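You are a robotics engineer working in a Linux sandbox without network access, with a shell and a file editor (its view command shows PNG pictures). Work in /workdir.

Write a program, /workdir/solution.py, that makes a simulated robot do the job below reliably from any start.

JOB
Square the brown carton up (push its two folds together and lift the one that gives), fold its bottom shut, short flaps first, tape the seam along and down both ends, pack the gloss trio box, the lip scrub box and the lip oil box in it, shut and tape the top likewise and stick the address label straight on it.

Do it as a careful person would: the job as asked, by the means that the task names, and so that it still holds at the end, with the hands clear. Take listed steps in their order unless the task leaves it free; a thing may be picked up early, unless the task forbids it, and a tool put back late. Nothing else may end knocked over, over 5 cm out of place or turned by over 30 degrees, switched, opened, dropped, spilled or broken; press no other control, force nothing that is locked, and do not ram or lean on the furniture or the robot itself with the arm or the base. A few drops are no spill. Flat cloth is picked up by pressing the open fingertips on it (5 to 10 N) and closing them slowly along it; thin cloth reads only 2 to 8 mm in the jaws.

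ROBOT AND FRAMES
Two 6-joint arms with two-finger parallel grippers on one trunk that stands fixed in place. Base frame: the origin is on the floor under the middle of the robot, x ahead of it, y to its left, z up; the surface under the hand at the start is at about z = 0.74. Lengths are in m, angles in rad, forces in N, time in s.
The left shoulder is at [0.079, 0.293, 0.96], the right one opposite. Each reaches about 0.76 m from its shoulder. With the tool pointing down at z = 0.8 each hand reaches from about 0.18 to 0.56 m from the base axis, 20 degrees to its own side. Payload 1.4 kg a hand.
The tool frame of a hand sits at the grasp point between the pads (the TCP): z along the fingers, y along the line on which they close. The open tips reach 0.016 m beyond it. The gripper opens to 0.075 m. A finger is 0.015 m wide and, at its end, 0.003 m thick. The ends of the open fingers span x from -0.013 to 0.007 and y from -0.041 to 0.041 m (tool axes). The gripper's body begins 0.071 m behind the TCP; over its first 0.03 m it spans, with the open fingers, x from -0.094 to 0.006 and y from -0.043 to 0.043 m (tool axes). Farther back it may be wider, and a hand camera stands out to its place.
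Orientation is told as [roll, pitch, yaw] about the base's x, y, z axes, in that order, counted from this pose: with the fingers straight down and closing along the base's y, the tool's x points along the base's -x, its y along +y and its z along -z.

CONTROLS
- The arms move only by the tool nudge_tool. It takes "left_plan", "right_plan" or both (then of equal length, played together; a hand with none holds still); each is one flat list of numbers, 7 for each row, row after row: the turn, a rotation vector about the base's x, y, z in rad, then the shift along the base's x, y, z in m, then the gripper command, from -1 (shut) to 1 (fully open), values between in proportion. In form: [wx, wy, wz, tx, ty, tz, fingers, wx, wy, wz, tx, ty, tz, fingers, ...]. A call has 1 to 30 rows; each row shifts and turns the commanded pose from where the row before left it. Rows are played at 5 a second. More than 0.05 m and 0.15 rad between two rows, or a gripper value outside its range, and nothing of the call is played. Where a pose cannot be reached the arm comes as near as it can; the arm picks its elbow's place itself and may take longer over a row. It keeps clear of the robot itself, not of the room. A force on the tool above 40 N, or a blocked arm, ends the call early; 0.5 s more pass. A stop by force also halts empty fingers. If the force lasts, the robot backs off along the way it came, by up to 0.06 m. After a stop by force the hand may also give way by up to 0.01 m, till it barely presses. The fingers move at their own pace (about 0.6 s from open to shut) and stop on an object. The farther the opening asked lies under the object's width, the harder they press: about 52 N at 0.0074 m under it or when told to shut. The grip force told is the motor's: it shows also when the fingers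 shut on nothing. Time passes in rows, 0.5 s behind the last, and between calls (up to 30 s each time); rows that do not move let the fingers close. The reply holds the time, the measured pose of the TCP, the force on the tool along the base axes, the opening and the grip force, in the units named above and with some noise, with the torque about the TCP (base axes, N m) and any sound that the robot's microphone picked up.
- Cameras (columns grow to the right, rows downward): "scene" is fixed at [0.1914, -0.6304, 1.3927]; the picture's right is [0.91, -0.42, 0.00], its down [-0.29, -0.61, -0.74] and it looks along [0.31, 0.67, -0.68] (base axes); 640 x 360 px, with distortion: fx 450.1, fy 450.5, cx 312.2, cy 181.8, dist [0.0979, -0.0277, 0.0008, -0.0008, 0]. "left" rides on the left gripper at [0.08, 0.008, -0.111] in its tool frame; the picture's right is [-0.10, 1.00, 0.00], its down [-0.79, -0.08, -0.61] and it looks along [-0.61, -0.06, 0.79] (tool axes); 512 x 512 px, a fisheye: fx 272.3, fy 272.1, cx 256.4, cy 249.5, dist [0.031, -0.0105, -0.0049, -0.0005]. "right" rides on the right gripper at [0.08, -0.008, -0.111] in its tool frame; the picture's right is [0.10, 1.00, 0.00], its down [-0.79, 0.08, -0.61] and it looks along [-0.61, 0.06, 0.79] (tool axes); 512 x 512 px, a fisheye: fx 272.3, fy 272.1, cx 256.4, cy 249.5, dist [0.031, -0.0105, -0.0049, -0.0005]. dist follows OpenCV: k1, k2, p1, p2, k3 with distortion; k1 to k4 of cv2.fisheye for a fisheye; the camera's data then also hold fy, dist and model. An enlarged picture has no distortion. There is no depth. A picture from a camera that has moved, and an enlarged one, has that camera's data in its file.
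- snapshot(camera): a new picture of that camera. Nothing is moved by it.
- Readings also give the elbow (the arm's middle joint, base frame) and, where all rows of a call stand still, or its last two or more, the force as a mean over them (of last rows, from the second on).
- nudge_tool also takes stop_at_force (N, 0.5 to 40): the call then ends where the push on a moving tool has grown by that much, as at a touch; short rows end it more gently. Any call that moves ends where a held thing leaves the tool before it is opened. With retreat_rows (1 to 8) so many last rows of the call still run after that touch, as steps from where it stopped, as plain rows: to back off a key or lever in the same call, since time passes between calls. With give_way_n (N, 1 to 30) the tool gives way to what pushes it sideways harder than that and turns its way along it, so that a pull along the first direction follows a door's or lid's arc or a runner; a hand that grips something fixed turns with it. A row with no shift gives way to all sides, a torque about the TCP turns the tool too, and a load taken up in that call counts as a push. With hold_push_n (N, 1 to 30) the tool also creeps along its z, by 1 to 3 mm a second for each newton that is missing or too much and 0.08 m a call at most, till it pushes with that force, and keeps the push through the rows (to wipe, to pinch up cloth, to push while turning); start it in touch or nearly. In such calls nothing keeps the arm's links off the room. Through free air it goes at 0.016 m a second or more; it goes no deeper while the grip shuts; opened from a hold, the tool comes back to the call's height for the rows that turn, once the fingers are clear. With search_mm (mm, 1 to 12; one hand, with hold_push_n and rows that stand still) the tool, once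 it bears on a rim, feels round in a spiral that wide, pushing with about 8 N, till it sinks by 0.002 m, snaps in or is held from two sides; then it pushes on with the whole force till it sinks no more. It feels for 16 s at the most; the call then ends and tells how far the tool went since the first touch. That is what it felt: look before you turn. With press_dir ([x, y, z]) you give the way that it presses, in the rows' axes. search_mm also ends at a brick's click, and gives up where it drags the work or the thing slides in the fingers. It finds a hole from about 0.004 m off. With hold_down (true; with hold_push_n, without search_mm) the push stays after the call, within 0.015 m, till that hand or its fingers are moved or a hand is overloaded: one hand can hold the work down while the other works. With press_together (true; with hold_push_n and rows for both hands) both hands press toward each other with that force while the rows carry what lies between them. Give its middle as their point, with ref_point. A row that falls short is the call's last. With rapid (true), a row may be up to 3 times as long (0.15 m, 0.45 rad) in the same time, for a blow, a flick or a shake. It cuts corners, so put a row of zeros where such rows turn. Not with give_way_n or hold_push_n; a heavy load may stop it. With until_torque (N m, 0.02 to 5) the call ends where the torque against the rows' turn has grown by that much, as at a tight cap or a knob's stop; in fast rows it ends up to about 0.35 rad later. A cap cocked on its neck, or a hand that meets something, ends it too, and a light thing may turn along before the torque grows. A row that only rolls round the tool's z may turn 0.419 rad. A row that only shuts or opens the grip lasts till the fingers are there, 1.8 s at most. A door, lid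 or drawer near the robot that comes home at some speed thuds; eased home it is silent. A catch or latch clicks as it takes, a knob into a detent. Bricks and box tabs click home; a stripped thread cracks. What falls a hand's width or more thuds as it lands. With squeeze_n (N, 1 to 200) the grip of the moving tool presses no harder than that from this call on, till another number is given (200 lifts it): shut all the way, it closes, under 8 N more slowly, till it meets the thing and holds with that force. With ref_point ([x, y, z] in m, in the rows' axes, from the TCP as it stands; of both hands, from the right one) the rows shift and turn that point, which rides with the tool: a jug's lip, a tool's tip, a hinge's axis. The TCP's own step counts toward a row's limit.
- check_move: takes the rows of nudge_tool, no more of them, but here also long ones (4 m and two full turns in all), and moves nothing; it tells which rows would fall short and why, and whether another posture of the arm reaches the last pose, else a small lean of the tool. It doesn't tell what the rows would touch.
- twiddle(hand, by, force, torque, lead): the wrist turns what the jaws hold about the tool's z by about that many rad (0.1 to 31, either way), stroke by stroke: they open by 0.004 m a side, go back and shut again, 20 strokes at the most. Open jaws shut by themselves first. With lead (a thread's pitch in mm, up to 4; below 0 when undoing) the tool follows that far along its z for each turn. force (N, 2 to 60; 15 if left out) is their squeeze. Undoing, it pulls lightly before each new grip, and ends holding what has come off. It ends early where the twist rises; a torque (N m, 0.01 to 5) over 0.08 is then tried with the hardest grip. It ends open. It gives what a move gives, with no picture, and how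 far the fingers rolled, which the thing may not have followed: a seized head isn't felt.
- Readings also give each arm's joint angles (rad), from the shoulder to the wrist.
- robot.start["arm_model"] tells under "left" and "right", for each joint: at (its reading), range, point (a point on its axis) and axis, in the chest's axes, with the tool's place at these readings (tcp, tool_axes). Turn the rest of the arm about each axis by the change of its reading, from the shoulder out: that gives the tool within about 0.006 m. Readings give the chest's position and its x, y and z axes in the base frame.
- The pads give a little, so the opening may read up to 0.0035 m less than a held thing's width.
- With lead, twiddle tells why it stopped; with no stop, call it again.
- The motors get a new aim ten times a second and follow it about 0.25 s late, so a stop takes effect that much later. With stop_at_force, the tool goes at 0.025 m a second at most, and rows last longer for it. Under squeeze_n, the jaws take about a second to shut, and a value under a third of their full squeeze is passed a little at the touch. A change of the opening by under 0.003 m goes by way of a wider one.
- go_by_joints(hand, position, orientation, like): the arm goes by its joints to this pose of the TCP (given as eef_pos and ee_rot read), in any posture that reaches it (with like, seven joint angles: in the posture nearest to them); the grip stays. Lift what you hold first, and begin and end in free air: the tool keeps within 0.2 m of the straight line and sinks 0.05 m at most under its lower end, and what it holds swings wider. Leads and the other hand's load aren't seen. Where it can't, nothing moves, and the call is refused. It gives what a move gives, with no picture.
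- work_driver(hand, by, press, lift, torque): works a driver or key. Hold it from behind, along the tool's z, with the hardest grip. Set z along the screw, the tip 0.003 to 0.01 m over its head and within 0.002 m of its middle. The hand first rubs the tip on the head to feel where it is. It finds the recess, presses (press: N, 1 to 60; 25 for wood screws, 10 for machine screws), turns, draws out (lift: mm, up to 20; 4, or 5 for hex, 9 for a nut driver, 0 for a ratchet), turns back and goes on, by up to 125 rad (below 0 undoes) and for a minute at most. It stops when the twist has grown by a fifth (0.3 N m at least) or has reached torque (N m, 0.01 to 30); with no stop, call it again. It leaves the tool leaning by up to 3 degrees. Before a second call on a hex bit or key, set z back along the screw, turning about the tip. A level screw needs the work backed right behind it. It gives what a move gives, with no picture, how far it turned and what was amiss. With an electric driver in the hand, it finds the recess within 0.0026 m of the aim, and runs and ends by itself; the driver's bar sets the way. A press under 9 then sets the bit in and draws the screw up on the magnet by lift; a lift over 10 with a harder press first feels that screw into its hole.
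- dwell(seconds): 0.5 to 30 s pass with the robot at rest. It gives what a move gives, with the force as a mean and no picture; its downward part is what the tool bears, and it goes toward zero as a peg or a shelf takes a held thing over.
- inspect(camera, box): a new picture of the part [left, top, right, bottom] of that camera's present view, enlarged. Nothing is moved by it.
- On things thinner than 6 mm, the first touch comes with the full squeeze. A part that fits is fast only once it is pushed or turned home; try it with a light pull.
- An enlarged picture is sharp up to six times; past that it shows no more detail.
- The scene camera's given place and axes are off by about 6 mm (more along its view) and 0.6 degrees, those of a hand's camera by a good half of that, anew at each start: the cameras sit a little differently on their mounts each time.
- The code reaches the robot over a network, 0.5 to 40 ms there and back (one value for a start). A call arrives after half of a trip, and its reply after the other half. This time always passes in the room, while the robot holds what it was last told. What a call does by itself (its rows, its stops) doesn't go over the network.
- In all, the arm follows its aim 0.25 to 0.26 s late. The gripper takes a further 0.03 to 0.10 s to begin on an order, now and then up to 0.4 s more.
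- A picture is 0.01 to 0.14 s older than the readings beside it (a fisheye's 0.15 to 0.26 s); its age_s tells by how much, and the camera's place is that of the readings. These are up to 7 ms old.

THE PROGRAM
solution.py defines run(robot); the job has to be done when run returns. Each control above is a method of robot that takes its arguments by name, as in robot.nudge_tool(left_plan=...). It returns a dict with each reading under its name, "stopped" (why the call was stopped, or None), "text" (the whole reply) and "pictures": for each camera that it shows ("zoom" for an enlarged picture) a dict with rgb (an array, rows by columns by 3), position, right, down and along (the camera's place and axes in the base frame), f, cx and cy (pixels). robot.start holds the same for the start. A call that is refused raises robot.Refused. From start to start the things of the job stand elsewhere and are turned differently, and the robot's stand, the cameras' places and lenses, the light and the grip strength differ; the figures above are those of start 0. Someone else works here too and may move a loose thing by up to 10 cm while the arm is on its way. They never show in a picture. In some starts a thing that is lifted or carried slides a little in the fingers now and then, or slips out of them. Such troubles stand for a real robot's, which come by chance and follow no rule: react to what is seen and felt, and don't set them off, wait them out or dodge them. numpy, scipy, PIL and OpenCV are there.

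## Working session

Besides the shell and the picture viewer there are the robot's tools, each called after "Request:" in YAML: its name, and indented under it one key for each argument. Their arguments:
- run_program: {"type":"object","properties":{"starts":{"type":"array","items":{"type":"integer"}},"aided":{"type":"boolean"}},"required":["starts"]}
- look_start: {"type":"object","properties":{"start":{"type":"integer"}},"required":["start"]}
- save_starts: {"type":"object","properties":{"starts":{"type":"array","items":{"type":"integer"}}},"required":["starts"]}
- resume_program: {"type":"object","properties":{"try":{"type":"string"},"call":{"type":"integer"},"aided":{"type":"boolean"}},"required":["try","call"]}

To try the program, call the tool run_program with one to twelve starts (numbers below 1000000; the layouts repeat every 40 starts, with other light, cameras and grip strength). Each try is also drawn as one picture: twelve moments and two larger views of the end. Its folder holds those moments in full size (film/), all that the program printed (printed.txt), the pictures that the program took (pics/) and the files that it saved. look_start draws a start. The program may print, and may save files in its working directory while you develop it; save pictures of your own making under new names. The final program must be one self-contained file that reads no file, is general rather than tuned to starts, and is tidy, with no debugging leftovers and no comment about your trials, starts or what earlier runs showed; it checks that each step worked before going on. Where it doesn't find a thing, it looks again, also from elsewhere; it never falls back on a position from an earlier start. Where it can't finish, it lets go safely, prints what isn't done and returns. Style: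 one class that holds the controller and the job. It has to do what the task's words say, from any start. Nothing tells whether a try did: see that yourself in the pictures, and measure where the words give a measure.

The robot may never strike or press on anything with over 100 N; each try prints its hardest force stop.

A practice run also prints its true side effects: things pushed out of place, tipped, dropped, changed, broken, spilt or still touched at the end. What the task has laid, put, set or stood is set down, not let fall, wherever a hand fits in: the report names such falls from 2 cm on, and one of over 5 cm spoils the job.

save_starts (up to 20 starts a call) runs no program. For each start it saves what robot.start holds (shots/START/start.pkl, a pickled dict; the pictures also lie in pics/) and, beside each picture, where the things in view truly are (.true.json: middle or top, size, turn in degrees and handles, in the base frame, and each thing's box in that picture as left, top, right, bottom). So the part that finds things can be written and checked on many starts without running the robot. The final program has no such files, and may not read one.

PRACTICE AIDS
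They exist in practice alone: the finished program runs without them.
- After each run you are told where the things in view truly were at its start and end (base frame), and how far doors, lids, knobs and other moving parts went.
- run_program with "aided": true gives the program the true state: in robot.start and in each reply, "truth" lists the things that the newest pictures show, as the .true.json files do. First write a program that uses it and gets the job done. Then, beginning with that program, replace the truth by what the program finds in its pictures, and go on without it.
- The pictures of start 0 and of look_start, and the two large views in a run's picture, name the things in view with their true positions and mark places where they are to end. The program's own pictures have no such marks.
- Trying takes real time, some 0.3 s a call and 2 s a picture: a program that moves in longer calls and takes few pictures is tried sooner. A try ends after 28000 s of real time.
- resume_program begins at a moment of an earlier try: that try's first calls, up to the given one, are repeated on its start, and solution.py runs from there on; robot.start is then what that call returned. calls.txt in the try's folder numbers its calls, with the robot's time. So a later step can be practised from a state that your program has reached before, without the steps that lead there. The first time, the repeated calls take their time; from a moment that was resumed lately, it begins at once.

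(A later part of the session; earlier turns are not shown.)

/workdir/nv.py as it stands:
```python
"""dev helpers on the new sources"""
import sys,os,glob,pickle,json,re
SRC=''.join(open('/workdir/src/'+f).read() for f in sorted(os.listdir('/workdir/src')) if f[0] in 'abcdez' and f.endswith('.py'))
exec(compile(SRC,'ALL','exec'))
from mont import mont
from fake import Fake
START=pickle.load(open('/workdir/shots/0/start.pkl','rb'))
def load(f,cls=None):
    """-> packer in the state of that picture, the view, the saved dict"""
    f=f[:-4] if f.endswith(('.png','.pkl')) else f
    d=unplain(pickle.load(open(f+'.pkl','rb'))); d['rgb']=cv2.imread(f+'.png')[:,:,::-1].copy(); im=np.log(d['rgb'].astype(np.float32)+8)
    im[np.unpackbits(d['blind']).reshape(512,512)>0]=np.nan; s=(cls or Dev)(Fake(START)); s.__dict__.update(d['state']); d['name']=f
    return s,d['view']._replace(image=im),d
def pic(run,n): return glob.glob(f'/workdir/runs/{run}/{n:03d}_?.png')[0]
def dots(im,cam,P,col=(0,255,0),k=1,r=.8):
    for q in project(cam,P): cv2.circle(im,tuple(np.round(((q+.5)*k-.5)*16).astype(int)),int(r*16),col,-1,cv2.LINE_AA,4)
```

```bash
cd /workdir; sed -n 1,330p src/e_job.py
```

```text
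    # ------------------------------------------------------------ handling things

    def free_spot(self, wish, needs, margin, ignore=(), avoid=None, reach=1):
        """The place nearest to the wish, within the left arm's reach, where the balls `needs` find room on the table."""
        spots = at_height(wish, TABLE + .03) + square_grid(25, .01).reshape(-1, 3)
        centres, radii = spots[:, None] + needs[:, :3], needs[:, 3]
        gaps = [(box_gap(box, centres) - radii).min(1) for name, box in self.room.items()
                if not name.startswith(('table', *ignore))]
        gaps += [ball_gap((centres, radii), avoid)] if avoid else []
        lack = np.maximum(-np.min(gaps, 0), 0) + np.maximum(length((spots - ARMS['left'].root)[:, :2]) - reach, 0)
        return spots[np.argmin(length((spots - wish) * (2, 1, 0)) + 10 * lack + 99 * ~self.on_table(spots, margin))]

    def ease_of(self, h, name, grasps):
        box = self.room[name]
        return self.rate(h, [[on(box, grasp, .07), on(box, grasp)] for grasp in grasps], (name,)).max()

    def pick(self, h, name, grasps):
        """Takes the thing by the best of the grasps and lifts it."""
        for _ in range(4):
            box = self.room[name]
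            grasp = self.choose(h, grasps, lambda grasp: [on(box, grasp, .07), on(box, grasp)], (name,))
            self.go(h, on(box, grasp, .07))
            moved_by = self.recognize(name, [self.snap(h)])
            if moved_by is None:
                self.locate(name, h)
            elif moved_by < .025:
                break
        else:
            raise Trouble(f'the {name} is not where it was seen')
        box = self.room[name]
        self.trim(h)
        self.move({h: on(box, grasp, .035)})
        self.trim(h)
        self.move({h: on(box, grasp)}, .05)
        self.jaws(h, -1)
        if abs(self.width(h) + .002 - 2 * (HANDLE if name == 'tape gun' else box).half[1]) > .007:
            raise Trouble(f'the {name} is not in the jaws')
        self.hold(h, name, grasp)
        del self.room[name]
        self.move({h: on(box, self.held[h].grasp, .06)}, .05)

    def hold(self, h, name, grasp):
        balls = balls_of(name)
        self.held[h] = Load(name, grasp._replace(grip=-1), np.c_[(balls[:, :3] - grasp.p) @ grasp.R, balls[:, 3]],
                            GUN_WEIGHT if name == 'tape gun' else .6)

    def set_down(self, h, goal):
        """Lowers what is held from just over its place till it bears, and opens the jaws a little."""
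        name, grasp, _, weight = self.held[h]
        self.trim(h)
        self.move({h: on(goal, grasp, .02)}, .06)
        self.trim(h)
        if self.width(h) < .01:
            raise Trouble(f'the {name} has slipped out of the jaws')
        self.move({h: on(goal, grasp, 0, -EZ * (weight + 2))}, .03, rest=2)
        self.held[h], self.room[name] = None, goal
        self.target[h] = self.target[h]._replace(wrench=np.zeros(6))
        self.jaws(h, -1)
        self.jaws(h, opening(self.width(h) + (.03 if name == 'tape gun' else .016)))

    def put(self, h, goal):
        self.go(h, on(goal, self.held[h].grasp, .06), .6)
        self.set_down(h, goal)
        self.move({h: shifted(self.wanted(h), EZ * .07)})

    def slide(self, name, goal, holds, force):
        """Presses fingertips on the thing and draws it to the goal."""
        box = self.room[name]
        for h in holds:
            self.go(h, finger_on(h, box, holds[h], .035))
            self.trim(h)
        self.move({h: [finger_on(h, box, holds[h]), finger_on(h, box, holds[h], 0, -EZ * force)] for h in holds}, .04)
        for share in np.linspace(0, 1, int(apart(box, goal) / .05) + 2)[1:]:
            self.move({h: finger_on(h, between(box, goal, share), holds[h], 0, -EZ * force) for h in holds}, .06)
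            for h in holds:
                self.trim(h, [EZ])
        self.move({h: [finger_on(h, goal, holds[h]), finger_on(h, goal, holds[h], .04)] for h in holds})
        self.room[name] = goal

    def rake(self, name):
        """Draws a box that lies too far off toward the left arm."""
        box = self.room[name]
        ways = heading(yaw_of(HANDY - box.c) + vec(0, 15, -15, 30, -30, 45, -45, 60, -60)[:, None])
        swept = corners(box) + ways[:, None, None] * np.linspace(.03, .1, 5)[:, None, None]
        gaps = [box_gap(solid, swept).min((1, 2)) for other, solid in self.room.items() if other not in (name, 'table')]
        way = ways[np.argmax(np.minimum(np.min(gaps, 0), .02) - np.arange(len(ways)) * .0008)]
        goal = box._replace(c=box.c + way * .09)
        point = -way @ box.R
        point = point * .55 / np.abs(point / box.half).max() + EZ * box.half[2]
        hold = self.choose('left', holds_at([point]), lambda hold: [
            finger_on('left', box, hold, .035), finger_on('left', box, hold), finger_on('left', goal, hold)], (name,))
        self.slide(name, goal, {'left': hold}, 3.5)

    def shift_box(self, name, reach, avoid=None):
        """Carries a box to a free spot within that reach; one that cannot be grasped is only drawn nearer."""
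        if self.ease_of('left', name, grasps_on(name, LEANING)) < .25:
            return self.rake(name)
        spot = self.free_spot(HANDY, np.array([[0, 0, 0, .07]]), .05, (name,), avoid, reach)
        self.pick('left', name, grasps_on(name, LEANING))
        grasp, azimuth = self.held['left'].grasp, yaw_of(spot - ARMS['left'].root)
        goals = [Box(at_height(spot, TABLE + THINGS[name].half[2]), yawed(azimuth + yaw + flip), THINGS[name].half)
                 for yaw in (0, 20, -20, 45, -45, 70, -70) for flip in range(0, 360, 90 if name == BOXES[2] else 180)]
        self.put('left', self.choose('left', goals, lambda goal: [on(goal, grasp, .06), on(goal, grasp, .02)]))

    def park(self, name):
        """Sees to it that a box lies out of the carton's way."""
        for _ in range(5):
            if (box_gap(self.locate(name, 'left'), self.zone[0]) - self.zone[1]).min() > -.01:
                return
            self.shift_box(name, .56, self.zone)

    def fetch(self, name):
        """Takes a box from straight above, first bringing it to where that can be done."""
        for _ in range(6):
            self.locate(name, 'left')
            if self.ease_of('left', name, grasps_on(name, UPRIGHT)) > .4:
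                return self.pick('left', name, grasps_on(name, UPRIGHT))
            self.shift_box(name, .43)
        raise Trouble(f'the {name} does not come within reach')

    # ------------------------------------------------------------ getting ready

    def survey(self):
        """Finds the table and the things on it, and gauges the arms."""
        self.room['unseen'] = block((.6, 0, TABLE), (.45, 1, .1))
        views = self.overview(GLANCES)
        self.gauge_wood(views)
        self.chart_room(views)
        self.find('flat carton', views)
        gauges = [view for h in HANDS for view in self.gauge(h, self.room['flat carton'].c, 8)]
        self.calibrate(gauges, True)
        views += gauges
        self.calibrate(views, False)
        self.chart_room(views)
        for name in (*BOXES, 'label feeder', 'tape gun'):
            self.find(name, views)
        del self.room['unseen']
        self.gun_home = self.locate('tape gun', 'right')
        self.rest('right')
        self.locate('label feeder', 'left')

    def make_room(self):
        """Chooses the places for the work and takes the boxes out of them."""
        loose, flat, feeder = (*BOXES, 'flat carton'), self.room['flat carton'], self.room['label feeder']
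        way_to_label = feeder.c - feeder.R[:, 1] * vec(.1, .15, .2)[:, None], np.zeros(3)
        squaring = np.c_[SQUARING_BALLS[:, :3] @ yawed(ACROSS).T, SQUARING_BALLS[:, 3]]
        self.spots = {'flat': self.free_spot(vec(.41, -.14, 0), squaring, .11, loose),
                      ASLANT: self.free_spot(vec(.42, -.04, 0), np.array([[0, 0, 0, .19]]), .13, loose, way_to_label),
                      ACROSS: self.free_spot(vec(.38, -.02, 0), np.array([[0, 0, 0, .17]]), .095, loose, None, .455)}
        goal = Box(at_height(self.spots['flat'], flat.c[2]), yawed(ACROSS), flat.half)
        sweep = [between(flat, goal, share) for share in (.2, .4, .6, .8)]
        zone = np.vstack([squaring + np.r_[goal.c, 0], np.r_[self.spots[ASLANT], .19], np.r_[self.spots[ACROSS], .17],
                          np.r_[self.spots[ASLANT] + heading(ASLANT + 90) * .15, .09]]
                         + [np.c_[box.c + FLAT_BALLS[:, :3] @ box.R.T, FLAT_BALLS[:, 3]] for box in sweep])
        self.zone = zone[:, :3], zone[:, 3]
        for name in sorted(BOXES, key=lambda name: length(self.room[name].c - ARMS['left'].root)):
            self.park(name)

    def lay_flat(self):
        """Slides the flat carton to its place, with a fold toward each hand."""
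        for _ in range(4):
            flat = self.locate('flat carton', *HANDS)
            goal = Box(at_height(self.spots['flat'], flat.c[2]), yawed(ACROSS), flat.half)
            if apart(flat, goal) < .035:
                return
            options = {h: holds_at([vec(k * x, y, .002) for x in (.16, .11, .06, -.06) for y in (0, -.09, .09)])
                       for h, k in zip(HANDS, (-1, 1))}
            places = [between(flat, goal, share) for share in (0, .5, 1)]
            holds = self.choose_pair(options, lambda h, hold: [finger_on(h, flat, hold, .035)]
                                     + [finger_on(h, box, hold) for box in places], ('flat carton',))
            self.slide('flat carton', goal, holds, 5)
        raise Trouble('the flat carton does not come to its place')

    # ------------------------------------------------------------ the carton

    def square(self):
        """Pushes the folds together, lifts the right one and holds the tube over-folded till it has set square."""
        if self.carton is None:
            self.lay_flat()
            self.set_carton(lying(self.room['flat carton'], -88))
        u, _, w = self.carton.R.T
        start = self.carton.skew + 90
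        base = at_height(self.carton.c + u * .08 * sin(self.carton.skew), TABLE) - w * .01
        level = {h: 0 for h in HANDS}

        def left(lean, out=0, lift=0, force=None):
            p = base - u * (.113 + out) + EZ * (lift + level['left'])
            return tip(p, turn(-w * lean * DEG) @ frame_zx(-EZ, -w), -1, force)

        def right(angle, lean, out=0, lift=0, force=None):
            p = base + u * (.114 + out) + mix(u, EZ, angle) * .16 + EZ * (lift + level['right'] - .003)
            return tip(p, turn(w * lean * DEG) @ frame_zx(-EZ, u), -1, force)

        left_lean, right_lean = np.interp(start, (22, 93), (25, 42)), np.interp(start, (0, 75), (20, 0))
        flat = start < 8
        start = 0 if flat else start
        self.go('left', left(left_lean, .015, .04))
        self.go('right', right(start, right_lean, .018, .04))
        for h in HANDS:
            self.trim(h)
        self.move({'left': left(left_lean, .011, 0, -EZ * 2.5), 'right': right(start, right_lean, .015, 0, -EZ * 2.5 * flat)}, .04, rest=2)
        for h in HANDS if flat else ():
            level[h] = -self.lag(h)[2] + (.0005 if h == 'right' else 0)
        self.move({'right': right(start, right_lean, .015, .002)})
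        base = base - u * .011
        self.move({'right': right(start, right_lean, -.002, .001, -u * 2)}, .04)
        for push, angle, left_lean, right_lean in ((15, 0, 25, 20), (15, 22, 25, 15), (22, 22, 25, 15), (9, 45, 30, 10),
                                                   (6, 75, 35, 0), (5, 93, 42, 0)):
            if angle >= min(start, 93):
                force = push * unit(u * .22 + mix(u, EZ, angle) * .16)
                self.move({'left': left(left_lean, 0, 0, force - EZ * 3), 'right': right(angle, right_lean, 0, 0, -force)}, .08, .4)
        force = 9 * mix(u, EZ, 70)
        self.move({'left': left(42, 0, 0, force - EZ * 3), 'right': right(97, 0, 0, 0, -force)}, .08)
        self.move({'left': [left(38, .03, .06), left(25, .12, .19)]})
        self.move({'right': [right(angle, 0, 0, 0, -7 * mix(u, EZ, steep)) for angle, steep in ((118, 75), (135, 80))]}, .06)
        self.wait(7)
        self.move({'right': [right(118, 0, 0, 0, -2 * mix(u, EZ, 75)), right(100, 0, .005), right(80, 0, .015),
                             right(80, 0, .03, .045)]}, .08)
        self.set_carton(lying(Box(base + w * .01 + u * .08, np.c_[u, w, EZ], None), 0))
        self.see_carton(skew=10)
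        if abs(self.carton.skew) > 7:
            raise Trouble('the carton does not stay square')

    def roll_path(self, axis, half, after, h, grasp):
        """One hand's waypoints for a quarter turn of the carton about the axis, which runs from left to right."""
        before, (lean, flip, pitch) = self.carton, grasp
        swing = wrap(yaw_of(after.R @ (axis @ before.R)) - yaw_of(axis))

        def way(angle, out=0, lift=0, push=0):
            across = heading(yaw_of(axis) + swing * angle / 90)
            inward, ahead = across if h == 'left' else -across, mix(np.cross(EZ, across), -EZ, pitch + angle)
            height = (before.c[2] - TABLE) * cos(angle) + (after.c[2] - TABLE) * sin(angle)
            middle = at_height(before.c + (after.c - before.c) * angle / 90, TABLE + height + lift)
            return tip(middle - inward * (half + .002 + out), frame_zx(mix(inward, ahead, lean), -ahead * flip), .2, push * inward)

        return ([way(0, .04, .02), way(0, .012), way(0), way(0, push=6)] + [way(angle, 0, .015, 6) for angle in range(0, 91, 15)]
                + [way(90, 0, -.003, 6), way(90), way(90, .035)])

    def roll(self, axis, half, yaws):
        """Takes the carton between both hands and tips it forward by a quarter turn; its axis ends at one of the yaws."""
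        grasps, plans = list(product((40, 47, 33, 54), (1, -1), (25, 15, 35, 5, 45, 55))), []
        for yaw, spot in product(yaws, (self.spots[ACROSS], self.spots[ASLANT])):
            R = yawed(yaw - yaw_of(axis)) @ turn(-axis * np.pi / 2) @ self.carton.R
            after = settled(self.carton._replace(c=spot, R=R))
            path = partial(self.roll_path, axis, half, after)
            plans.append((*self.rate_pair({h: grasps for h in HANDS}, path, ('carton',)), path, after))
            if plans[-1][0] > .45:
                break
        score, grasps, path, after = max(plans, key=lambda plan: plan[0])
        if score < -.4:
            raise Trouble('the hands find no way to turn the carton')
        paths = {h: path(h, grasps[h]) for h in HANDS}
        for h in HANDS:
            self.go(h, paths[h][0])
        for first, last, speed in ((1, 2, .1), (2, 4, .04), (4, 11, .1), (11, 12, .04), (12, 14, .06)):
            self.move({h: paths[h][first:last] for h in HANDS}, speed, .5)
        self.set_carton(after)

    def face_up(self):
        """Takes the end of the carton that is now on top as its upper end, and its long axis as pointing to the right."""
        c, R, skew, flaps = self.carton
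        if R[2, 2] < 0:
            R, skew, flaps = R * vec(1, -1, -1), -skew, flaps[::-1, [0, 1, 3, 2]]
        if R[:, 0] @ heading(-60) < 0:
            R, flaps = R * vec(-1, -1, 1), flaps[:, [1, 0, 3, 2]]
        self.set_carton(Carton(c, R, skew, flaps))

    def stand_up(self):
        self.roll(self.carton.R[:, 0], .1135, (ACROSS, ACROSS - 10))
        self.face_up()
        self.see_carton()

    def tip_over(self):
        """Gives the carton a quarter turn about the axis through its long walls."""
        axis = self.carton.R[:, 1]
        self.roll(-axis * np.sign(axis[1]), .0835, (-106, -112, -100))
        if abs(self.carton.R[2, 2]) > .5:
            self.face_up()
        self.see_carton()

    def place_carton(self, yaw):
        """Leads the carton by one of its upright long flaps to the place for that yaw."""
        for _ in range(3):
            start = Box(self.carton.c, self.carton.R, vec(.11, .08, 0))
            goal = Box(at_height(self.spots[yaw], start.c[2]), yawed(yaw), start.half)
            if apart(start, goal) < .025:
                return
            grasps = []
            for lean, side, flip in product((0, -15, 15, -30, 30, -45, 45), (1, -1), (1, -1)):
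                flap = mix(EZ, -EY * side, self.carton.flaps[0, 2 + (side < 0)])
                grasps.append(Way(vec(0, .0815 * side, .05) + flap * .062,
                                  frame_zy(mix(-flap, EX, lean), np.cross(flap, EX) * flip), 0))
            grasp = self.choose('left', grasps, lambda grasp: [on(start, grasp, .04), on(start, grasp), on(goal, grasp),
                                                               on(goal, grasp, .04)], ('carton',))
            self.go('left', on(start, grasp, .04))
            self.trim('left')
            self.move({'left': on(start, grasp)}, .06)
            self.jaws('left', -1)
            pinch = grasp._replace(grip=-1)
            self.move({'left': [on(between(start, goal, share), pinch, .005) for share in (0, .5, 1)]}, .08, .4)
            self.trim('left', [EZ])
            self.move({'left': on(goal, pinch)})
            self.jaws('left', 0)
            self.move({'left': on(goal, grasp, .05)})
            self.set_carton(self.carton._replace(c=goal.c, R=goal.R))
            self.see_carton()
        raise Trouble('the carton does not come to its place')

    def flap_way(self, kind, h, R, angle, out=0, force=None, radius=.06):
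        """Shut fingers on the outside of the upper flap on that hand's side; a radius below 0 is on its wall."""
        inward, face = self.flap_axes(kind, h, angle)
        half, height = (.11, .0465) if kind == 'short' else (.08, .05)
        hinge = self.carton.c + EZ * height - inward * half
        return poke(hinge + mix(EZ, inward, angle) * radius - face * (BOARD + out), R, face, force)

    def flap_axes(self, kind, h, angle):
        """The way into the carton from that flap's wall, and the way in which the flap folds at that angle."""
        inward = (self.carton.R[:, 0] if kind == 'short' else -self.carton.R[:, 1]) * (1 if h == 'left' else -1)
        return inward, mix(inward, -EZ, angle)

    def set_flaps(self, kind, angle):
        flaps = self.carton.flaps.copy()
        flaps[0, slice(0, 2) if kind == 'short' else slice(2, 4)] = angle
        self.set_carton(self.carton._replace(flaps=flaps))

    def fold_pair(self, kind, usual):
        """Folds two flaps down one after the other, while the other hand backs the opposite wall."""
        def push(h, R, *where):
            return self.flap_way(kind, h, R, *where)
```

```bash
cd /workdir; sed -n 331,700p src/e_job.py; cat lg.sh; cat dry.py
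```

```text
        def back(h, R, out=0, force=None):
            return push(h, R, 0, out, force, -.02)

        def path(h, R):
            work, wait = [push(h, R, 0, .025), push(h, R, 0), push(h, R, 90)], [back(h, R, .025)] + [back(h, R, .005)] * 2
            return work + wait if h == 'right' else wait + work

        options = {}
        for h in HANDS:
            inward = self.flap_axes(kind, h, 0)[0]
            options[h] = fan(inward * .9 - EZ, np.cross(EZ, inward), (10, 20), (0, 180, 30, -30, 150, 210))
        Rs = self.choose_pair(options, path, ('carton upper ' + kind,))
        self.go('right', push('right', Rs['right'], 0, .025))
        self.go('left', back('left', Rs['left'], .025))
        for h in HANDS:
            self.trim(h)
        for h, other in (('right', 'left'), ('left', 'right')):
            R, size = Rs[h], usual
            self.move({h: push(h, R, 0), other: back(other, Rs[other])}, .06)
            for angle in (10, 25, 45, 65, 80, 90):
                inward, face = self.flap_axes(kind, h, angle)
                force = size * (face - mix(EZ, inward, angle) * .4 * cos(angle))
                self.move({h: push(h, R, angle, 0, force), other: back(other, Rs[other], 0, -inward * (force @ inward))}, .05)
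                size = np.clip(size + 150 * self.lag(h) @ face, usual * .5, usual * 1.6)
            if self.lag(h) @ face > .02:
                raise Trouble(f'a {kind} flap does not go down')
            self.wait(4)
            self.move({h: [push(h, R, 65, 0, size * .3 * self.flap_axes(kind, h, 65)[1]), push(h, R, 40, .005),
                           push(h, R, 15, .02, None, .07), push(h, R, 0, .025)],
                       other: [back(other, Rs[other])] * 3 + [back(other, Rs[other], .025)]}, .08)
            if h == 'right':
                self.move({h: back(h, R, .025), other: push(other, Rs[other], 0, .025)})
        self.set_flaps(kind, 50)

    def sink_short_flaps(self):
        """Presses both short flaps far into the carton, so that they spring back no farther than level."""
        def push(h, option, angle, out=0, force=None):
            way = self.flap_way('short', h, option[0], angle, out, force, .062)
            return shifted(way, self.carton.R[:, 1] * option[1])

        options, sizes = {}, {h: 6 for h in HANDS}
        for h in HANDS:
            inward = self.flap_axes('short', h, 0)[0]
            options[h] = list(product(fan(mix(-EZ, inward, 22) + self.carton.R[:, 1] * .1, -inward, (10,)), (0, -.035)))
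        chosen = self.choose_pair(options, lambda h, option: [push(h, option, angle) for angle in (20, 90, 115, 140)],
                                  ('carton upper short',), .01)
        for h in HANDS:
            self.go(h, push(h, chosen[h], 30, .02))
            self.trim(h)
        for angle in (45, 60, 75, 90, 105, 120, 130, 142):
            faces = {h: self.flap_axes('short', h, angle)[1] for h in HANDS}
            share = min((angle - 45) / 40, 1)
            self.move({h: push(h, chosen[h], angle, 0, share * sizes[h] * faces[h]) for h in HANDS}, .04)
            for h in HANDS:
                sizes[h] = np.clip(sizes[h] + 200 * share * self.lag(h) @ faces[h], 3, 12)
        self.wait(10)
        self.move({h: [push(h, chosen[h], 115, 0, 2.4 * self.flap_axes('short', h, 115)[1]), push(h, chosen[h], 85),
                       push(h, chosen[h], 50, .02), push(h, chosen[h], 20, .03)] for h in HANDS}, .07)
        self.set_flaps('short', 90)

    def fold_short_flaps(self):
        self.place_carton(ACROSS)
        if self.carton.flaps[0, :2].min() < 35:
            self.fold_pair('short', 6)
        self.sink_short_flaps()
        self.see_carton(flaps=(10, 10, 3, 3))
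        if self.carton.flaps[0, :2].min() < 78:
            raise Trouble('the short flaps do not stay down')

    def fold_long_flaps(self):
        if self.carton.flaps[0, 2:].max() < 20:
            self.place_carton(ASLANT)
        self.fold_pair('long', 9)
        self.see_carton(flaps=(3, 3, 10, 10))
        if self.carton.flaps[0, 2:].min() < 38:
            raise Trouble('the long flaps spring back too far')

    # ------------------------------------------------------------ taping

    def shift_gun(self, goal):
        self.pick('right', 'tape gun', gun_grasps(1))
        self.put('right', goal)
        return self.locate('tape gun', 'right')

    def take_gun(self):
        """Takes the gun as it is held for taping, first turning it on the table if that grasp is out of reach."""
        gun, root = self.locate('tape gun', 'right'), ARMS['right'].root
        if self.ease_of('right', 'tape gun', gun_grasps(-1)) < .3:
            azimuth = yaw_of(gun.c - root) - 6
            R = yawed(azimuth + 78)
            wish = root + heading(azimuth) * min(length((gun.c - root)[:2]), .41) + R[:, 0] * .045
            spot = self.free_spot(wish, np.c_[GUN_BALLS[:, :3] @ R.T, GUN_BALLS[:, 3] + .03], .07, ('tape gun',))
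            gun = self.shift_gun(Box(at_height(spot, gun.c[2]), R, gun.half))
        self.pick('right', 'tape gun', gun_grasps(-1))
        self.spots['tape gun'] = gun

    def put_gun_back(self):
        gun = self.locate('tape gun', 'right')
        for _ in range(3):
            if apart(gun, self.gun_home) < .03:
                return self.rest('right')
            gun = self.shift_gun(self.gun_home)
        raise Trouble('the tape gun does not come back to its place')

    def gun_way(self, along, over, pitch, force=None):
        """The roller that far along the seam from its middle and over the carton's top, the gun's nose pitched down."""
        ahead, grasp = -self.carton.R[:, 0], self.held['right'].grasp
        nose, up = -mix(ahead, EZ, pitch), mix(EZ, -ahead, pitch)
        return tip(self.carton.c + ahead * along + EZ * (TOP + over), np.c_[nose, up, np.cross(nose, up)] @ grasp.R, -1,
                   force, (ROLLER - grasp.p) @ grasp.R)

    def beside_gun(self, options, way_of, places):
        """The option for the left hand that leaves most room for the gun at these places."""
        return self.choose_pair({'left': options, 'right': [None]}, lambda h, option: [
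            way_of(option) if h == 'left' else self.gun_way(*place) for place in places], ('carton',))['left']

    def hold_long_flaps(self):
        """Presses both long flaps shut with the open left hand, near the seam's far end."""
        u, f, _ = self.carton.R.T
        p = self.carton.c + EZ * TOP - u * .06
        R = self.beside_gun([frame_zy(mix(-EZ, u, lean), f * k) for lean in (40, 35, 45, 30) for k in (1, -1)],
                            lambda R: tip(p + EZ * .004, R, .3), [(-.07, .012, 75), (-.02, .012, 78)])
        self.go('left', tip(p + EZ * .075, R, 1))
        self.trim('left')
        hold = tip(p + EZ * .004, R, .3, -EZ * 16)
        self.move({'left': [tip(p + EZ * .045, R, 1), tip(p + EZ * .025, R, .6, -EZ * 10), hold]}, .03)
        if self.lag('left')[2] < -.014:
            raise Trouble('the long flaps do not go down')
        self.set_flaps('long', 90)
        return hold

    def hold_beside_seam(self):
        """Takes the left hand off the seam's far end and sets it beside the part that is taped."""
        u, f, _ = self.carton.R.T
        self.move({'left': [self.wanted('left'), shifted(self.wanted('left'), (EZ - u) * .03)]}, .05)
        p = self.carton.c + EZ * TOP + f * .06 + u * .03
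        R = self.beside_gun(fan(u * .5 - f * .5 - EZ, f), lambda R: poke(p, R, -EZ),
                            [(-.02, .012, 78), (.03, .012, 62), (.07, .012, 47), (.113, .012, 40), (.125, -.05, 50)])
        self.go('left', poke(p + EZ * .03, R, -EZ))
        self.trim('left')
        hold = poke(p, R, -EZ, -EZ * 12)
        self.move({'left': [poke(p, R, -EZ), hold]}, .04)
        return hold

    def roll_on(self, hold, along, over, pitch, push=None, pull=0):
        """One step with the gun, pushing against the carton and pulling on the tape; tells where the roller has got to."""
        ahead = -self.carton.R[:, 0]
        force = np.zeros(3) + pull + (0 if push is None else push)
        way = self.gun_way(along, over, pitch, force)
        self.move({'right': way, 'left': hold._replace(force=hold.force - ahead * (force @ ahead))}, .04, .3)
        if self.width('right') < .01:
            raise Trouble('the tape gun has slipped out of the jaws')
        lag = self.lag('right', way.at)
        self.trim('right', [] if push is None else [unit(push)], way.at)
        return along - lag @ ahead, over - lag[2]

    def lay_tape(self):
        """Rolls the tape up one end, along the seam and down the other end, and cuts it."""
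        ahead, hold = -self.carton.R[:, 0], self.hold_long_flaps()
        for along in (-.165, -.15, -.138):
            self.roll_on(hold, along, -.045, 72)
        wall = self.roll_on(hold, -.1255, -.045, 72, ahead * 5)[0]
        for over in (-.035, -.025, -.015, -.005):
            self.roll_on(hold, wall, over, 72, ahead * 4, EZ * 2)
        self.roll_on(hold, wall, .01, 72, ahead, EZ * 2)
        self.roll_on(hold, wall + .004, .02, 72, None, EZ + ahead)
        self.roll_on(hold, wall + .015, .018, 72, None, ahead * 1.5)
        for along, pitch in ((-.1, 75), (-.085, 75), (-.065, 76), (-.043, 78), (-.02, 78)):
            self.roll_on(hold, along + wall + .1255, .012, pitch, -EZ * 5, ahead * 2)
        hold = self.hold_beside_seam()
        for along, pitch in ((.005, 71), (.03, 62), (.05, 54), (.07, 47), (.09, 42)):
            along, top = self.roll_on(hold, along + wall + .1255, .012, pitch, -EZ * 5, ahead * 1.5)
        for aim in along + .006 * np.arange(1, 12):
            along, over = self.roll_on(hold, aim, top, 40, -EZ * 3.5, ahead * 1.5)
            if over < top - .009:
                break
        else:
            raise Trouble("the seam's far end is not found")
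        self.heard = ''
        for depth in (.024, .036, .048, .06):
            along, over = self.roll_on(hold, along, min(top - depth, over), 40, -ahead * 4, -EZ)
        for pitch in (48, 56, 64, 72):
            if 'snap' not in self.heard:
                along, over = self.roll_on(hold, along, top - .06, pitch, -ahead * 3, -EZ)
        if 'snap' not in self.heard:
            raise Trouble('the tape is not cut')
        self.bias['right'] = np.zeros(6)
        self.move({'right': [self.gun_way(along + .035, top - .055, 48), self.gun_way(along + .035, .05, 55)]}, .08)
        self.move({'left': [self.wanted('left'), shifted(self.wanted('left'), EZ * .04)]})

    def tape(self):
        self.rest('left')
        self.take_gun()
        self.go('right', self.gun_way(-.18, -.03, 72), .6)
        self.trim('right')
        self.snap('right')
        self.lay_tape()
        self.rest('left')
        self.put('right', self.spots['tape gun'])
        self.see_carton()

    # ------------------------------------------------------------ packing and labelling

    def pack(self, name):
        """Lays a box in the carton."""
        self.place_carton(ACROSS)
        self.rest('right')
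        self.fetch(name)
        grasp, (across, over), half = self.held['left'].grasp, STOWAGE[name], THINGS[name].half
        out = unit(at_height(self.carton.c - ARMS['left'].root, 0))

        def goal_of(option):
            lean, along, yaw = option
            c = self.carton.c + self.carton.R @ vec(along, across, over + half[2] - .0465)
            return Box(c, self.carton.R @ yawed(yaw), half)

        def path(option):
            ways = [on(goal_of(option), grasp, lift) for lift in (.2 - over, .15 - over, .11 - over, .04)]
            return [way._replace(R=turn(np.cross(out, EZ) * option[0] * share * DEG) @ way.R)
                    for way, share in zip(ways, (1, .6, .25, 0))]

        option = self.choose('left', list(product((0, 10, 20, 30), (0, .012, -.012), range(0, 360, 90 if name == BOXES[2] else 180))),
                             path, BOXES, .01)
        ways = path(option)
        self.go('left', ways[0], .6)
        self.trim('left')
        self.move({'left': ways[1:]}, .08)
        self.set_down('left', goal_of(option))
        self.move({'left': [way._replace(grip=None) for way in ways[::-1]]})
        self.snap('left')

    def label(self):
        """Takes the label off its feeder by the free end, lays it on the carton's top and presses it down."""
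        self.rest('right')
        feeder = self.locate('label feeder', 'left')

        def pinch(R, back, lift=0, grip=-.3):
            return tip(feeder.c + feeder.R @ (LABEL.c - EY * (.043 + back)) + EZ * lift, feeder.R @ R, grip)

        def lay(R, angle, lift=0):
            edge = place.c + place.R[:, 0] * .057
            return tip(edge + mix(-place.R[:, 0], EZ, angle) * .1 + EZ * lift, place.R @ yawed(-90) @ R, -1)

        place = Box(self.carton.c + self.carton.R @ vec(0, .032, TOP), self.carton.R, THINGS['label'].half)
        R = self.choose('left', [frame_zy(mix(EY, -EZ, pitch), EZ * k) for pitch in (27, 22, 33) for k in (1, -1)],
                        lambda R: [pinch(R, .04), pinch(R, 0), pinch(R, 0, .09), lay(R, 42, .05), lay(R, 5)],
                        ('label feeder', 'carton upper'))
        self.go('left', pinch(R, .04))
        self.trim('left')
        self.snap('left')
        self.move({'left': pinch(R, .022)}, .04)
        self.trim('left')
        self.move({'left': pinch(R, 0)}, .03)
        self.jaws('left', -1)
        self.move({'left': [pinch(R, -back, lift, -1) for back, lift in ((.003, .02), (.01, .05), (.02, .09), (0, .15))]}, .04)
        self.snap('left')
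        self.move({'left': lay(R, 42, .06)}, .08, .4)
        self.trim('left')
        for angle, lift in ((42, .015), (36, 0), (20, 0), (5, 0)):
            self.move({'left': lay(R, angle, lift)}, .03)
            self.trim('left', [] if lift else [EZ])
        u, f, _ = place.R.T
        Q = self.choose('right', fan(f * .5 - u * .3 - EZ, f), lambda Q: [
            poke(place.c + u * along + EZ * lift, Q, -EZ) for along, lift in ((.01, .04), (.01, 0), (.04, 0))], ('carton upper',))

        def dab(along, across):
            p = place.c + u * along + f * across
            return [poke(p + EZ * .02, Q, -EZ), poke(p, Q, -EZ), poke(p, Q, -EZ, -EZ * 6)]

        self.go('right', shifted(dab(.01, 0)[0], EZ * .02))
        self.trim('right')
        self.move({'right': dab(.01, 0)}, .04)
        self.jaws('left', -.7)
        self.move({'left': [shifted(self.wanted('left'), shift) for shift in (-u * .03, EZ * .04 - u * .06)]}, .03)
        self.rest('left')
        last = dab(.01, 0)
        for spot in ((.042, .02), (.042, -.02), (-.012, -.02), (-.012, .02), (-.043, .02), (-.043, -.02)):
            self.move({'right': last[1::-1] + dab(*spot)}, .06, rest=2)
            last = dab(*spot)
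        self.move({'right': last[1::-1] + [shifted(last[0], EZ * .03)]})
        self.see_carton()

    # ------------------------------------------------------------ the job

    def steps(self):
        def shut(end):
            return [(f"fold the {end}'s short flaps", self.fold_short_flaps), (f"fold the {end}'s long flaps", self.fold_long_flaps),
                    (f'tape the {end}', self.tape)]

        return [('find the things', self.survey), ('make room', self.make_room), ('square the carton up', self.square),
                ('stand the carton bottom up', self.stand_up), *shut('bottom'),
                ('tip the carton on its end', self.tip_over), ('stand the carton on its bottom', self.tip_over),
                *[(f'pack the {name}', lambda name=name: self.pack(name)) for name in BOXES], *shut('top'),
                ('put the tape gun back', self.put_gun_back), ('stick the label on', self.label)]

    def withdraw(self):
        for h in HANDS:
            self.rest(h)

    def attempt(self, name, step):
        for _ in range(1):
            try:
                step()
                return True
            except Trouble as trouble:
                print(f'Trying to {name}: {trouble}.')
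        return False

    def work(self):
        steps = self.steps()
        while steps and self.attempt(*steps[0]):
            steps.pop(0)
        self.withdraw()
        if steps:
            print('Not done:', '; '.join(name for name, _ in steps))


def run(robot):
    Packer(robot).work()
#!/bin/sh
# lg.sh RUN [from-pattern]: compact log
grep -v "^left_\|^right_\|^time\|^find\|^cal\|^lef$\|^chest\|^{'" runs/$1/log.txt | sed -n "/${2:-STEP 2}/,\$p" | grep -v "recognize.*0\.[3-9][0-9] 0\.[3-9][0-9] moved [0-9] " | sed 's/ the / /g; s/carton true //; s/flaps //; s/STEP \([0-9]*\) .* call/S\1/; s/ real.*//' | cut -c1-${3:-200}
"""dry run without physics: python3 dry.py layouts... ; env FIRST/LAST"""
from nv import *
ROOMS=pickle.load(open('/workdir/v/rooms.pkl','rb'))
class Dry(Packer):
    def survey(s):
        d=unplain(ROOMS[s.n]); s.room.update(d['room']); s.table_top=d['table_top']; s.mount=d['mount']
        if 'tape gun' not in s.room: s.room['tape gun']=Box(vec(.05,-.53,.769),yawed(-40),THINGS['tape gun'].half)
        s.rest('right'); s.rest('left'); s.gun_home=s.locate('tape gun','right'); s.rest('right'); s.locate('label feeder','left')
    def command_for(s,h,t): return forward(s.arm[h],t.q)[:2]
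    def trim(s,*a,**k): pass
    def snap(s,h): pass
    def recognize(s,name,views): return 0
    def see_carton(s,hands=HANDS,**k):
        points=np.vstack([corners(box) for box in panels(s.carton).values()])
        for h in hands: s.look(h,points,(15,65),['carton'])
    def pick(s,h,name,grasps): s.w=2*(HANDLE if name=='tape gun' else THINGS[name]).half[1]; print('   pick',name,I(s.room[name].c[:2]*1e3),I(yaw_of(s.room[name].R[:,0]))) if V else 0; super().pick(h,name,grasps)
    def put(s,h,goal): print('    put',I(goal.c[:2]*1e3),I(yaw_of(goal.R[:,0]))) if V else 0; super().put(h,goal)
    def slide(s,name,goal,holds,force):
        box=s.room[name]; P=np.array([corners(between(box,goal,t)) for t in np.linspace(0,1,12)]); P=np.linspace(P[:,:,None],P[:,None],9)
        gaps={n:round(box_gap(b,P).min()*1e3) for n,b in s.room.items() if n not in(name,'table')}
        print('   slide',name,I(box.c[:2]*1e3),I(yaw_of(box.R[:,0])),'->',I(goal.c[:2]*1e3),[I(x[0][:2]*100)+f'/{x[1]}/{x[2]}' for x in holds.values()],{n:g for n,g in gaps.items() if g<12}); super().slide(name,goal,holds,force)
    def width(s,h): return s.w if s.target[h].grip==-1 else s.reading[h+'_grip_width']
    def roll_on(s,hold,along,over,pitch,*a):
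        r=super().roll_on(hold,along,over,pitch,*a); s.heard+='snap'*(pitch==48)
        return (.1255,over-.02) if along>.117 and over>0 else r
    def choose(s,h,options,path_of,ignore=(),room=.015,extra=()):
        sc=s.rate(h,[path_of(o) for o in options],ignore,room).max()
        if sc<.35: print('      choose',caller(),round(sc,2))
        return super().choose(h,options,path_of,ignore,room)
    def choose_pair(s,options,path_of,ignore=(),room=.015):
        r=super().choose_pair(options,path_of,ignore,room); P={h:[path_of(h,r[h])] for h in HANDS}
        sc=[s.rate(h,P[h],ignore+('arm',),room)[0] for h in HANDS]; g=ball_gap(*[s.balls(h,s.postures(h,P[h])[0][0],P[h][0][0].grip) for h in HANDS]).min()
        if min(sc)<.35 or g<.008: print('      pair',caller(),I(vec(*sc)*100),'gap',round(g*1e3))
        return r
    def rate_pair(s,*a):
        r=super().rate_pair(*a)
        if caller().startswith('roll') and r[0]<.45: print('      roll',round(r[0],2),r[1])
        return r
    def play(s,targets):
        for h in targets[0]:
            Q=np.array([x[h].q for x in targets]); C,r=s.balls(h,Q,targets[-1][h].grip); r[FINGER_ENDS]=-1; o=OTHER[h]
            bad={n:round(float((box_gap(b,C)-r).min())*1e3) for n,b in s.room.items()}
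            bad['arm']=round(1e3*ball_gap((C,r),s.balls(o,np.array([x[o].q for x in targets]),targets[-1][o].grip) if o in targets[0] else s.balls(o)).min())
            m=np.minimum(Q-LIMITS[:,0],LIMITS[:,1]-Q).min(0)/DEG; free=sys._getframe(1).f_code.co_name=='go'; who=caller()
            bad={n:v for n,v in bad.items() if v<-3 and (free or not (n.startswith('carton') or s.held[h] and n=='table' or n in BOXES+('tape gun',) and who.startswith(('pick','set_down','put','pack'))))}
            if (bad or m.min()<3) and (who,h) not in s.told: s.told.add((who,h)); print('      !',who,h,bad,'j',m.argmin()+1,round(m.min()))
        super().play(targets)
    def attempt(s,name,step):
        t=s.reading['time_s']; t0=time.time()
        try: step()
        except Trouble as e: print('  TROUBLE',name,e,[f'{x.name}:{x.lineno}' for x in traceback.extract_tb(e.__traceback__)[1:]]); return False
        if V: print(' ',name,round(s.reading['time_s']-t),'s',round(time.time()-t0),'cpu')
        if name=='make room': print('   spots',{k:I(v[:2]*100) for k,v in s.spots.items()})
        return True
V=os.environ.get('V')
for n in map(int,sys.argv[1:]):
    print('== layout',n); s=Dry(Fake(pickle.load(open(f'shots/{n}/start.pkl','rb')))); s.n=n; s.w=0; s.told=set(); s.work(); print('   sim',round(s.reading['time_s']),'calls',s.robot.n)
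```

```bash
cd /workdir; ls runs | tail -12; for r in 049_5 049_14; do echo == $r; grep -n "roll:" runs/$r/moves.txt | cut -c1-260 | sed 's/ q[-0-9,]*//g'; done; ./lg.sh 049_5 "STEP 7" 220
```

```text
046_start10
046_start20
046_start4
046_start7
047_start0
048_start0
049_start10
049_start11
049_start14
049_start2
049_start22
049_start5
== 049_5
== 049_14grep: runs/049_5/moves.txt: No such file or directory
grep: runs/049_14/moves.txt: No such file or directory
grep: runs/049_5/log.txt: No such file or directory
```

```bash
cd /workdir; for r in 049_10; do echo == $r; grep -n "roll:" runs/$r/moves.txt | cut -c1-260 | sed 's/ q[-0-9,]*//g'; ./lg.sh $r "STEP 2" 220 | head -12; done; ls runs/049_5 | head -20; ls runs/049_5/film; cat runs/049_5/calls.txt | sed -n 1,3p | cut -c1-200
```

```text
== 049_10grep: runs/049_10/moves.txt: No such file or directory
grep: runs/049_10/log.txt: No such file or directory
ls: cannot access 'runs/049_5': No such file or directory
ls: cannot access 'runs/049_5/film': No such file or directory
cat: runs/049_5/calls.txt: No such file or directory
```

```bash
cd /workdir; for r in 049_start5 049_start14; do echo == $r; grep "roll:" runs/$r/moves.txt | cut -c1-260 | sed 's/ q[-0-9,]*//g; s/<tip_over:[0-9]*//; s/<stand_up:[0-9]*//'; done; ./lg.sh 049_start5 "STEP 7" 220
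```

```text
== 049_start5
185 t378 roll:1380 l:425,139,848 lag9,-3,-2 F-3,1,4 w45 lw=86 bw=94 rw=86
187 t386 roll:1380 r:349,-189,857 lag2,1,-6 F1,1,2 w45 lw=86 rw=86 bw=94
188 t388 roll:1382 l:419,110,828 lag9,-2,-2 F0,1,5 w45 r:357,-163,839 lag1,1,-8 F-2,-1,4 w45 lw=86 rw=86 bw=94
189 t390 roll:1382 l:413,99,829 lag11,-1,-3 F1,7,3 w45 r:361,-151,840 lag0,1,-9 F-2,-6,3 w45 lw=90 rw=90 bw=90
190 t394 roll:1382 l:397,106,898 lag8,0,-3 F-4,5,0 w45 r:365,-148,901 lag0,1,-9 F-6,-4,1 w45 lw=90 rw=90 bw=90
191 t396 roll:1382 l:396,105,887 lag9,0,-10 F0,6,5 w45 r:365,-148,885 lag0,2,-11 F-1,-6,2 w45 lw=89 rw=89 bw=91
192 t398 roll:1382 l:404,142,882 lag7,-2,-2 F-6,-2,0 w45 r:358,-182,888 lag1,1,-11 F-4,3,1 w45 lw=89 rw=89 bw=91
375 t811 roll:1380 l:473,28,893 lag8,-6,-2 F1,0,3 w44 bw=92 bbf=90 fbf=90 lbf=90 rbf=90 lw=88 rw=88
376 t817 roll:1380 r:340,-212,912 lag-2,2,-12 F4,1,2 w45 bw=92 fbf=90 bbf=90 lbf=90 rbf=90 lw=88 rw=88
377 t818 roll:1382 l:458,4,874 lag8,-4,-3 F1,1,3 w44 r:351,-188,884 lag2,2,-4 F-3,-3,0 w45 bw=92 fbf=90 bbf=90 lbf=90 rbf=90 lw=88 rw=88
378 t820 roll:1382 l:451,-9,874 lag8,-2,-2 F7,5,-1 w44 r:358,-176,885 lag2,0,-5 F-8,-9,0 w45 bw=92 fbf=90 bbf=90 lbf=90 rbf=90 lw=88 rw=88
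379 t825 roll:1382 l:422,64,920 lag-6,7,-38 F-2,6,7 w44 r:363,-121,893 lag-12,8,-15 F-10,-9,5 w44 bbf=90 bw=92 fbf=90 rbf=90 lbf=90 rw=88 btf=18 lw=88
380 t827 roll:1382 l:423,64,917 lag-6,7,-54 F3,9,14 w44 r:361,-120,888 lag-9,6,-29 F-1,-14,10 w45 bbf=90 bw=92 fbf=90 rbf=90 lbf=90 rw=88 btf=18 lw=88
381 t829 roll:1382 l:422,105,871 lag9,-4,-4 F-7,-2,1 w44 r:341,-146,876 lag-2,0,-14 F4,1,0 w45 bw=92 fbf=90 bbf=90 btf=6 lbf=90 rbf=90 lw=88 rw=88
389 t850 roll:1380 l:406,109,893 lag10,-3,0 F1,1,2 w45 bw=92 bbf=90 lbf=90 btf=6 fbf=90 lw=88 rbf=90 rw=88
390 t854 roll:1380 r:337,-157,912 lag-1,0,-13 F3,3,2 w45 bw=92 fbf=90 bbf=90 btf=6 lbf=90 rbf=90 lw=88 rw=88
391 t856 roll:1382 l:397,83,874 lag11,-3,-1 F0,2,2 w45 r:344,-132,884 lag1,1,-5 F-3,-3,1 w45 bw=92 fbf=90 bbf=90 btf=6 lbf=90 lw=88 rbf=90 rw=88
392 t857 roll:1382 l:392,71,874 lag13,-3,-1 F3,7,2 w45 r:347,-119,884 lag1,0,-5 F-5,-8,-1 w45 bw=92 fbf=90 bbf=90 btf=6 lbf=90 lw=88 rbf=90 rw=88
393 t862 roll:1382 l:401,75,886 lag9,-1,-5 F-6,5,0 w45 r:361,-118,885 lag0,1,-7 F-8,-4,0 w45 bw=92 fbf=90 bbf=90 btf=6 lbf=90 lw=88 rbf=90 rw=88
394 t864 roll:1382 l:401,73,876 lag9,0,-12 F2,6,4 w44 r:360,-118,872 lag1,1,-12 F-2,-4,3 w44 bw=92 fbf=90 bbf=90 btf=6 lbf=90 lw=88 rbf=90 rw=88
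395 t866 roll:1382 l:410,110,871 lag9,-3,-4 F-8,-1,1 w45 r:352,-149,874 lag0,-1,-12 F2,1,1 w44 bw=92 fbf=90 bbf=90 btf=6 lbf=90 lw=88 rbf=90 rw=88
== 049_start14
154 t313 roll:1380 l:413,98,847 lag10,-1,1 F0,1,4 w45 lw=84 bw=96 rw=84
156 t321 roll:1380 r:406,-239,854 lag7,0,-6 F0,-2,3 w45 lw=84 rw=84 bw=96
157 t322 roll:1382 l:415,69,828 lag7,0,1 F-2,1,3 w45 r:406,-210,833 lag8,0,-5 F2,-2,2 w45 lw=84 rw=84 bw=96
158 t324 roll:1382 l:416,58,829 lag6,-1,0 F-1,9,3 w45 r:407,-200,834 lag7,1,-7 F1,-9,2 w45 lw=91 rw=91 bw=89
159 t329 roll:1382 l:380,109,894 lag6,-1,0 F-5,5,0 w45 r:381,-150,900 lag3,3,-5 F-4,-7,-1 w45 lw=93 rw=93 bw=87
160 t331 roll:1382 l:380,110,886 lag6,-1,-11 F0,8,5 w45 r:377,-150,892 lag8,2,-16 F-2,-10,5 w45 lw=94 rw=94 bw=86
161 t333 roll:1382 l:379,142,881 lag6,1,-3 F-5,-3,1 w45 r:380,-182,887 lag4,0,-7 F-5,2,1 w45 lw=94 rw=94 bw=86
330 t707 roll:1380 l:484,28,892 lag7,-3,-1 F0,0,3 w44 bw=92 bbf=90 lbf=90 rbf=90 lw=88 fbf=90 rw=88
331 t713 roll:1380 r:331,-204,903 lag6,2,-5 F1,-2,4 w45 bw=92 bbf=90 fbf=90 lbf=90 rbf=90 lw=88 rw=88
332 t715 roll:1382 l:470,5,875 lag5,-2,-4 F0,0,3 w44 r:343,-181,881 lag10,2,-2 F-3,-2,1 w45 bw=92 bbf=90 fbf=90 lbf=90 rbf=90 lw=88 rw=88
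333 t716 roll:1382 l:458,-5,872 lag10,-2,-1 F7,4,-3 w44 r:352,-170,882 lag8,0,-4 F-7,-7,2 w45 bw=92 fbf=90 bbf=90 lbf=90 lw=88 rbf=90 rw=88
334 t721 roll:1382 l:401,76,884 lag6,-3,0 F-5,7,0 w44 r:357,-118,884 lag3,1,-6 F-8,-5,0 w45 bw=92 fbf=90 bbf=90 lbf=90 lw=88 rbf=90 rw=88
335 t723 roll:1382 l:402,76,867 lag6,-4,-1 F2,7,3 w44 r:355,-116,874 lag5,-1,-15 F-1,-8,4 w45 bw=92 bbf=90 fbf=90 lbf=90 rbf=90 lw=88 rw=88
336 t725 roll:1382 l:411,108,869 lag6,-2,0 F-5,0,0 w44 r:348,-150,875 lag3,0,-12 F3,1,0 w45 bw=92 fbf=90 bbf=90 lbf=90 lw=88 rbf=90 rw=88
343 t741 roll:1380 l:384,110,878 lag8,-1,2 F5,1,-4 w45 bw=92 lw=88 bbf=90 lbf=90 rbf=90 fbf=90 rw=88
345 t750 roll:1380 r:320,-157,888 lag8,1,-4 F0,-2,3 w45 bw=92 bbf=90 fbf=90 lbf=90 lw=88 rbf=90 rw=88
346 t752 roll:1382 l:376,84,858 lag9,-2,1 F1,1,4 w45 r:325,-132,866 lag10,3,-2 F-2,-3,1 w45 bw=92 bbf=90 fbf=90 lbf=90 rbf=90 lw=88 rw=88
347 t754 roll:1382 l:384,79,856 lag-3,-9,3 F4,9,1 w45 r:337,-109,883 lag0,-10,-20 F-6,-10,4 w45 bw=92 fbf=90 bbf=90 lbf=90 lw=88 rbf=90 rw=88
348 t758 roll:1382 l:406,76,824 lag6,-5,-1 F-6,7,2 w45 r:361,-115,825 lag1,0,-7 F-8,-3,1 w45 bw=92 fbf=90 bbf=90 lbf=90 lw=88 rbf=90 rw=88
349 t760 roll:1382 l:403,77,807 lag8,-5,-3 F-5,7,2 w45 r:362,-115,816 lag0,-1,-16 F-8,-6,4 w45 bw=92 fbf=90 bbf=90 lbf=90 lw=88 rbf=90 rw=88
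350 t762 roll:1382 l:417,106,812 lag4,-1,-5 F-7,0,2 w45 r:348,-149,812 lag4,0,-8 F4,0,-3 w45 bw=92 bbf=90 fbf=90 lbf=90 lw=88 rbf=90 rw=88
S7 374 t802
  #60 384,-27,870 u-95,31,0 skew -2 1,0,6,0/90,90,90,90 | guess off -4,7,-14 -31,-85,-3 | fit 0.32 err 23,-2,-16 -29,-85,-2 3 83,86,84,93 tip_over:1405
     (truth used)
S8 388 t843
  #62 367,-18,854 u-1,-4,100 skew -2 1,1,6,0/90,90,90,90 | guess off 13,-2,3 -2,1,-1 | fit 0.35 err 4,-7,0 -2,0,0 2 -2,-1,-1,1 tip_over:1405
S9 401 t878
TROUBLE left hand finds no room for its work ['<lambda>:1749', 'pack:1662', 'place_carton:1419', 'choose:805']
END call 403 t889
```

```bash
cd /workdir; for r in 049_start10; do echo == $r; grep "roll:" runs/$r/moves.txt | cut -c1-260 | sed 's/ q[-0-9,]*//g; s/<stand_up:[0-9]*//'; ./lg.sh $r "STEP 2" 220 | head -12; done; ls runs/049_start5/film
```

```text
== 049_start10
154 t308 roll:1380 l:386,97,853 lag7,3,-4 F1,1,3 w45 lw=92 bw=88 rw=92
156 t317 roll:1380 r:387,-239,858 lag-5,4,-10 F0,-1,3 w45 lw=92 rw=92 bw=88
157 t319 roll:1382 l:387,71,833 lag6,1,-4 F-2,2,4 w45 r:388,-211,838 lag-5,4,-11 F1,-3,2 w45 rw=92 lw=92 bw=88
158 t320 roll:1382 l:385,58,834 lag7,3,-5 F-3,8,2 w45 r:387,-198,838 lag-4,3,-11 F0,-7,2 w45 rw=91 lw=91 bw=89
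159 t325 roll:1382 l:379,98,903 lag7,10,-9 F-6,2,1 w45 r:391,-150,904 lag-7,2,-10 F-5,-2,0 w46 rw=73 lw=73 bw=107
160 t327 roll:1382 l:380,98,887 lag6,10,-11 F0,1,2 w45 r:389,-150,888 lag-4,2,-12 F1,-4,2 w46 rw=70 lw=70 bw=110
161 t329 roll:1382 l:382,140,884 lag4,3,-6 F-6,-2,1 w45 r:391,-188,890 lag-7,5,-12 F-5,2,1 w45 rw=72 lw=72 bw=108
S2 125 t234
  #35 recognize flat carton 0.74 0.26 moved 3 err -3,-1 0.0 at 388,-159 -90 locate:1095
  #37 393,-70,824 u-3,-100,0 skew 2 0,0,0,0/0,0,0,0 | guess off -5,2,0 0,0,2 | fit 0.41 err 3,3,0 0,0,0 -0 1,2,0,0 square:1346
S3 153 t302
  #39 332,-27,871 u32,-95,0 skew 18 0,0,0,0/0,0,0,0 | guess off 48,7,-1 0,0,-19 | fit 0.25 err 37,9,-1 0,0,-19 -18 0,5,0,0 stand_up:1397
     (truth used)
S4 167 t343
  #41 377,-32,871 u0,-100,0 skew 10 0,0,0,0/0,0,0,1 | guess off 3,12,0 0,0,0 | fit 0.45 err 6,0,-1 0,0,0 0 -1,-1,-1,0 place_carton:1432
  #43 382,-37,871 u-3,-100,0 skew 2 82,87,-1,-1/0,0,0,1 | guess off 1,5,-1 0,0,2 | fit 0.51 err 5,2,-1 0,0,0 1 0,-1,-3,1 fold_short_flaps:1522
S5 220 t468
STOP place_carton:1426<fold_long_flaps:1528 time_s: 477.3
left hand out of reach, approached as far as arm can: row 8 (row 8: arm would meet other arm; short by 0.002 m and 0.07 rad)
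00_0s.png
01_27s.png
02_66s.png
03_91s.png
04_157s.png
05_199s.png
06_275s.png
07_348s.png
08_499s.png
09_617s.png
10_801s.png
11_889s.png
```

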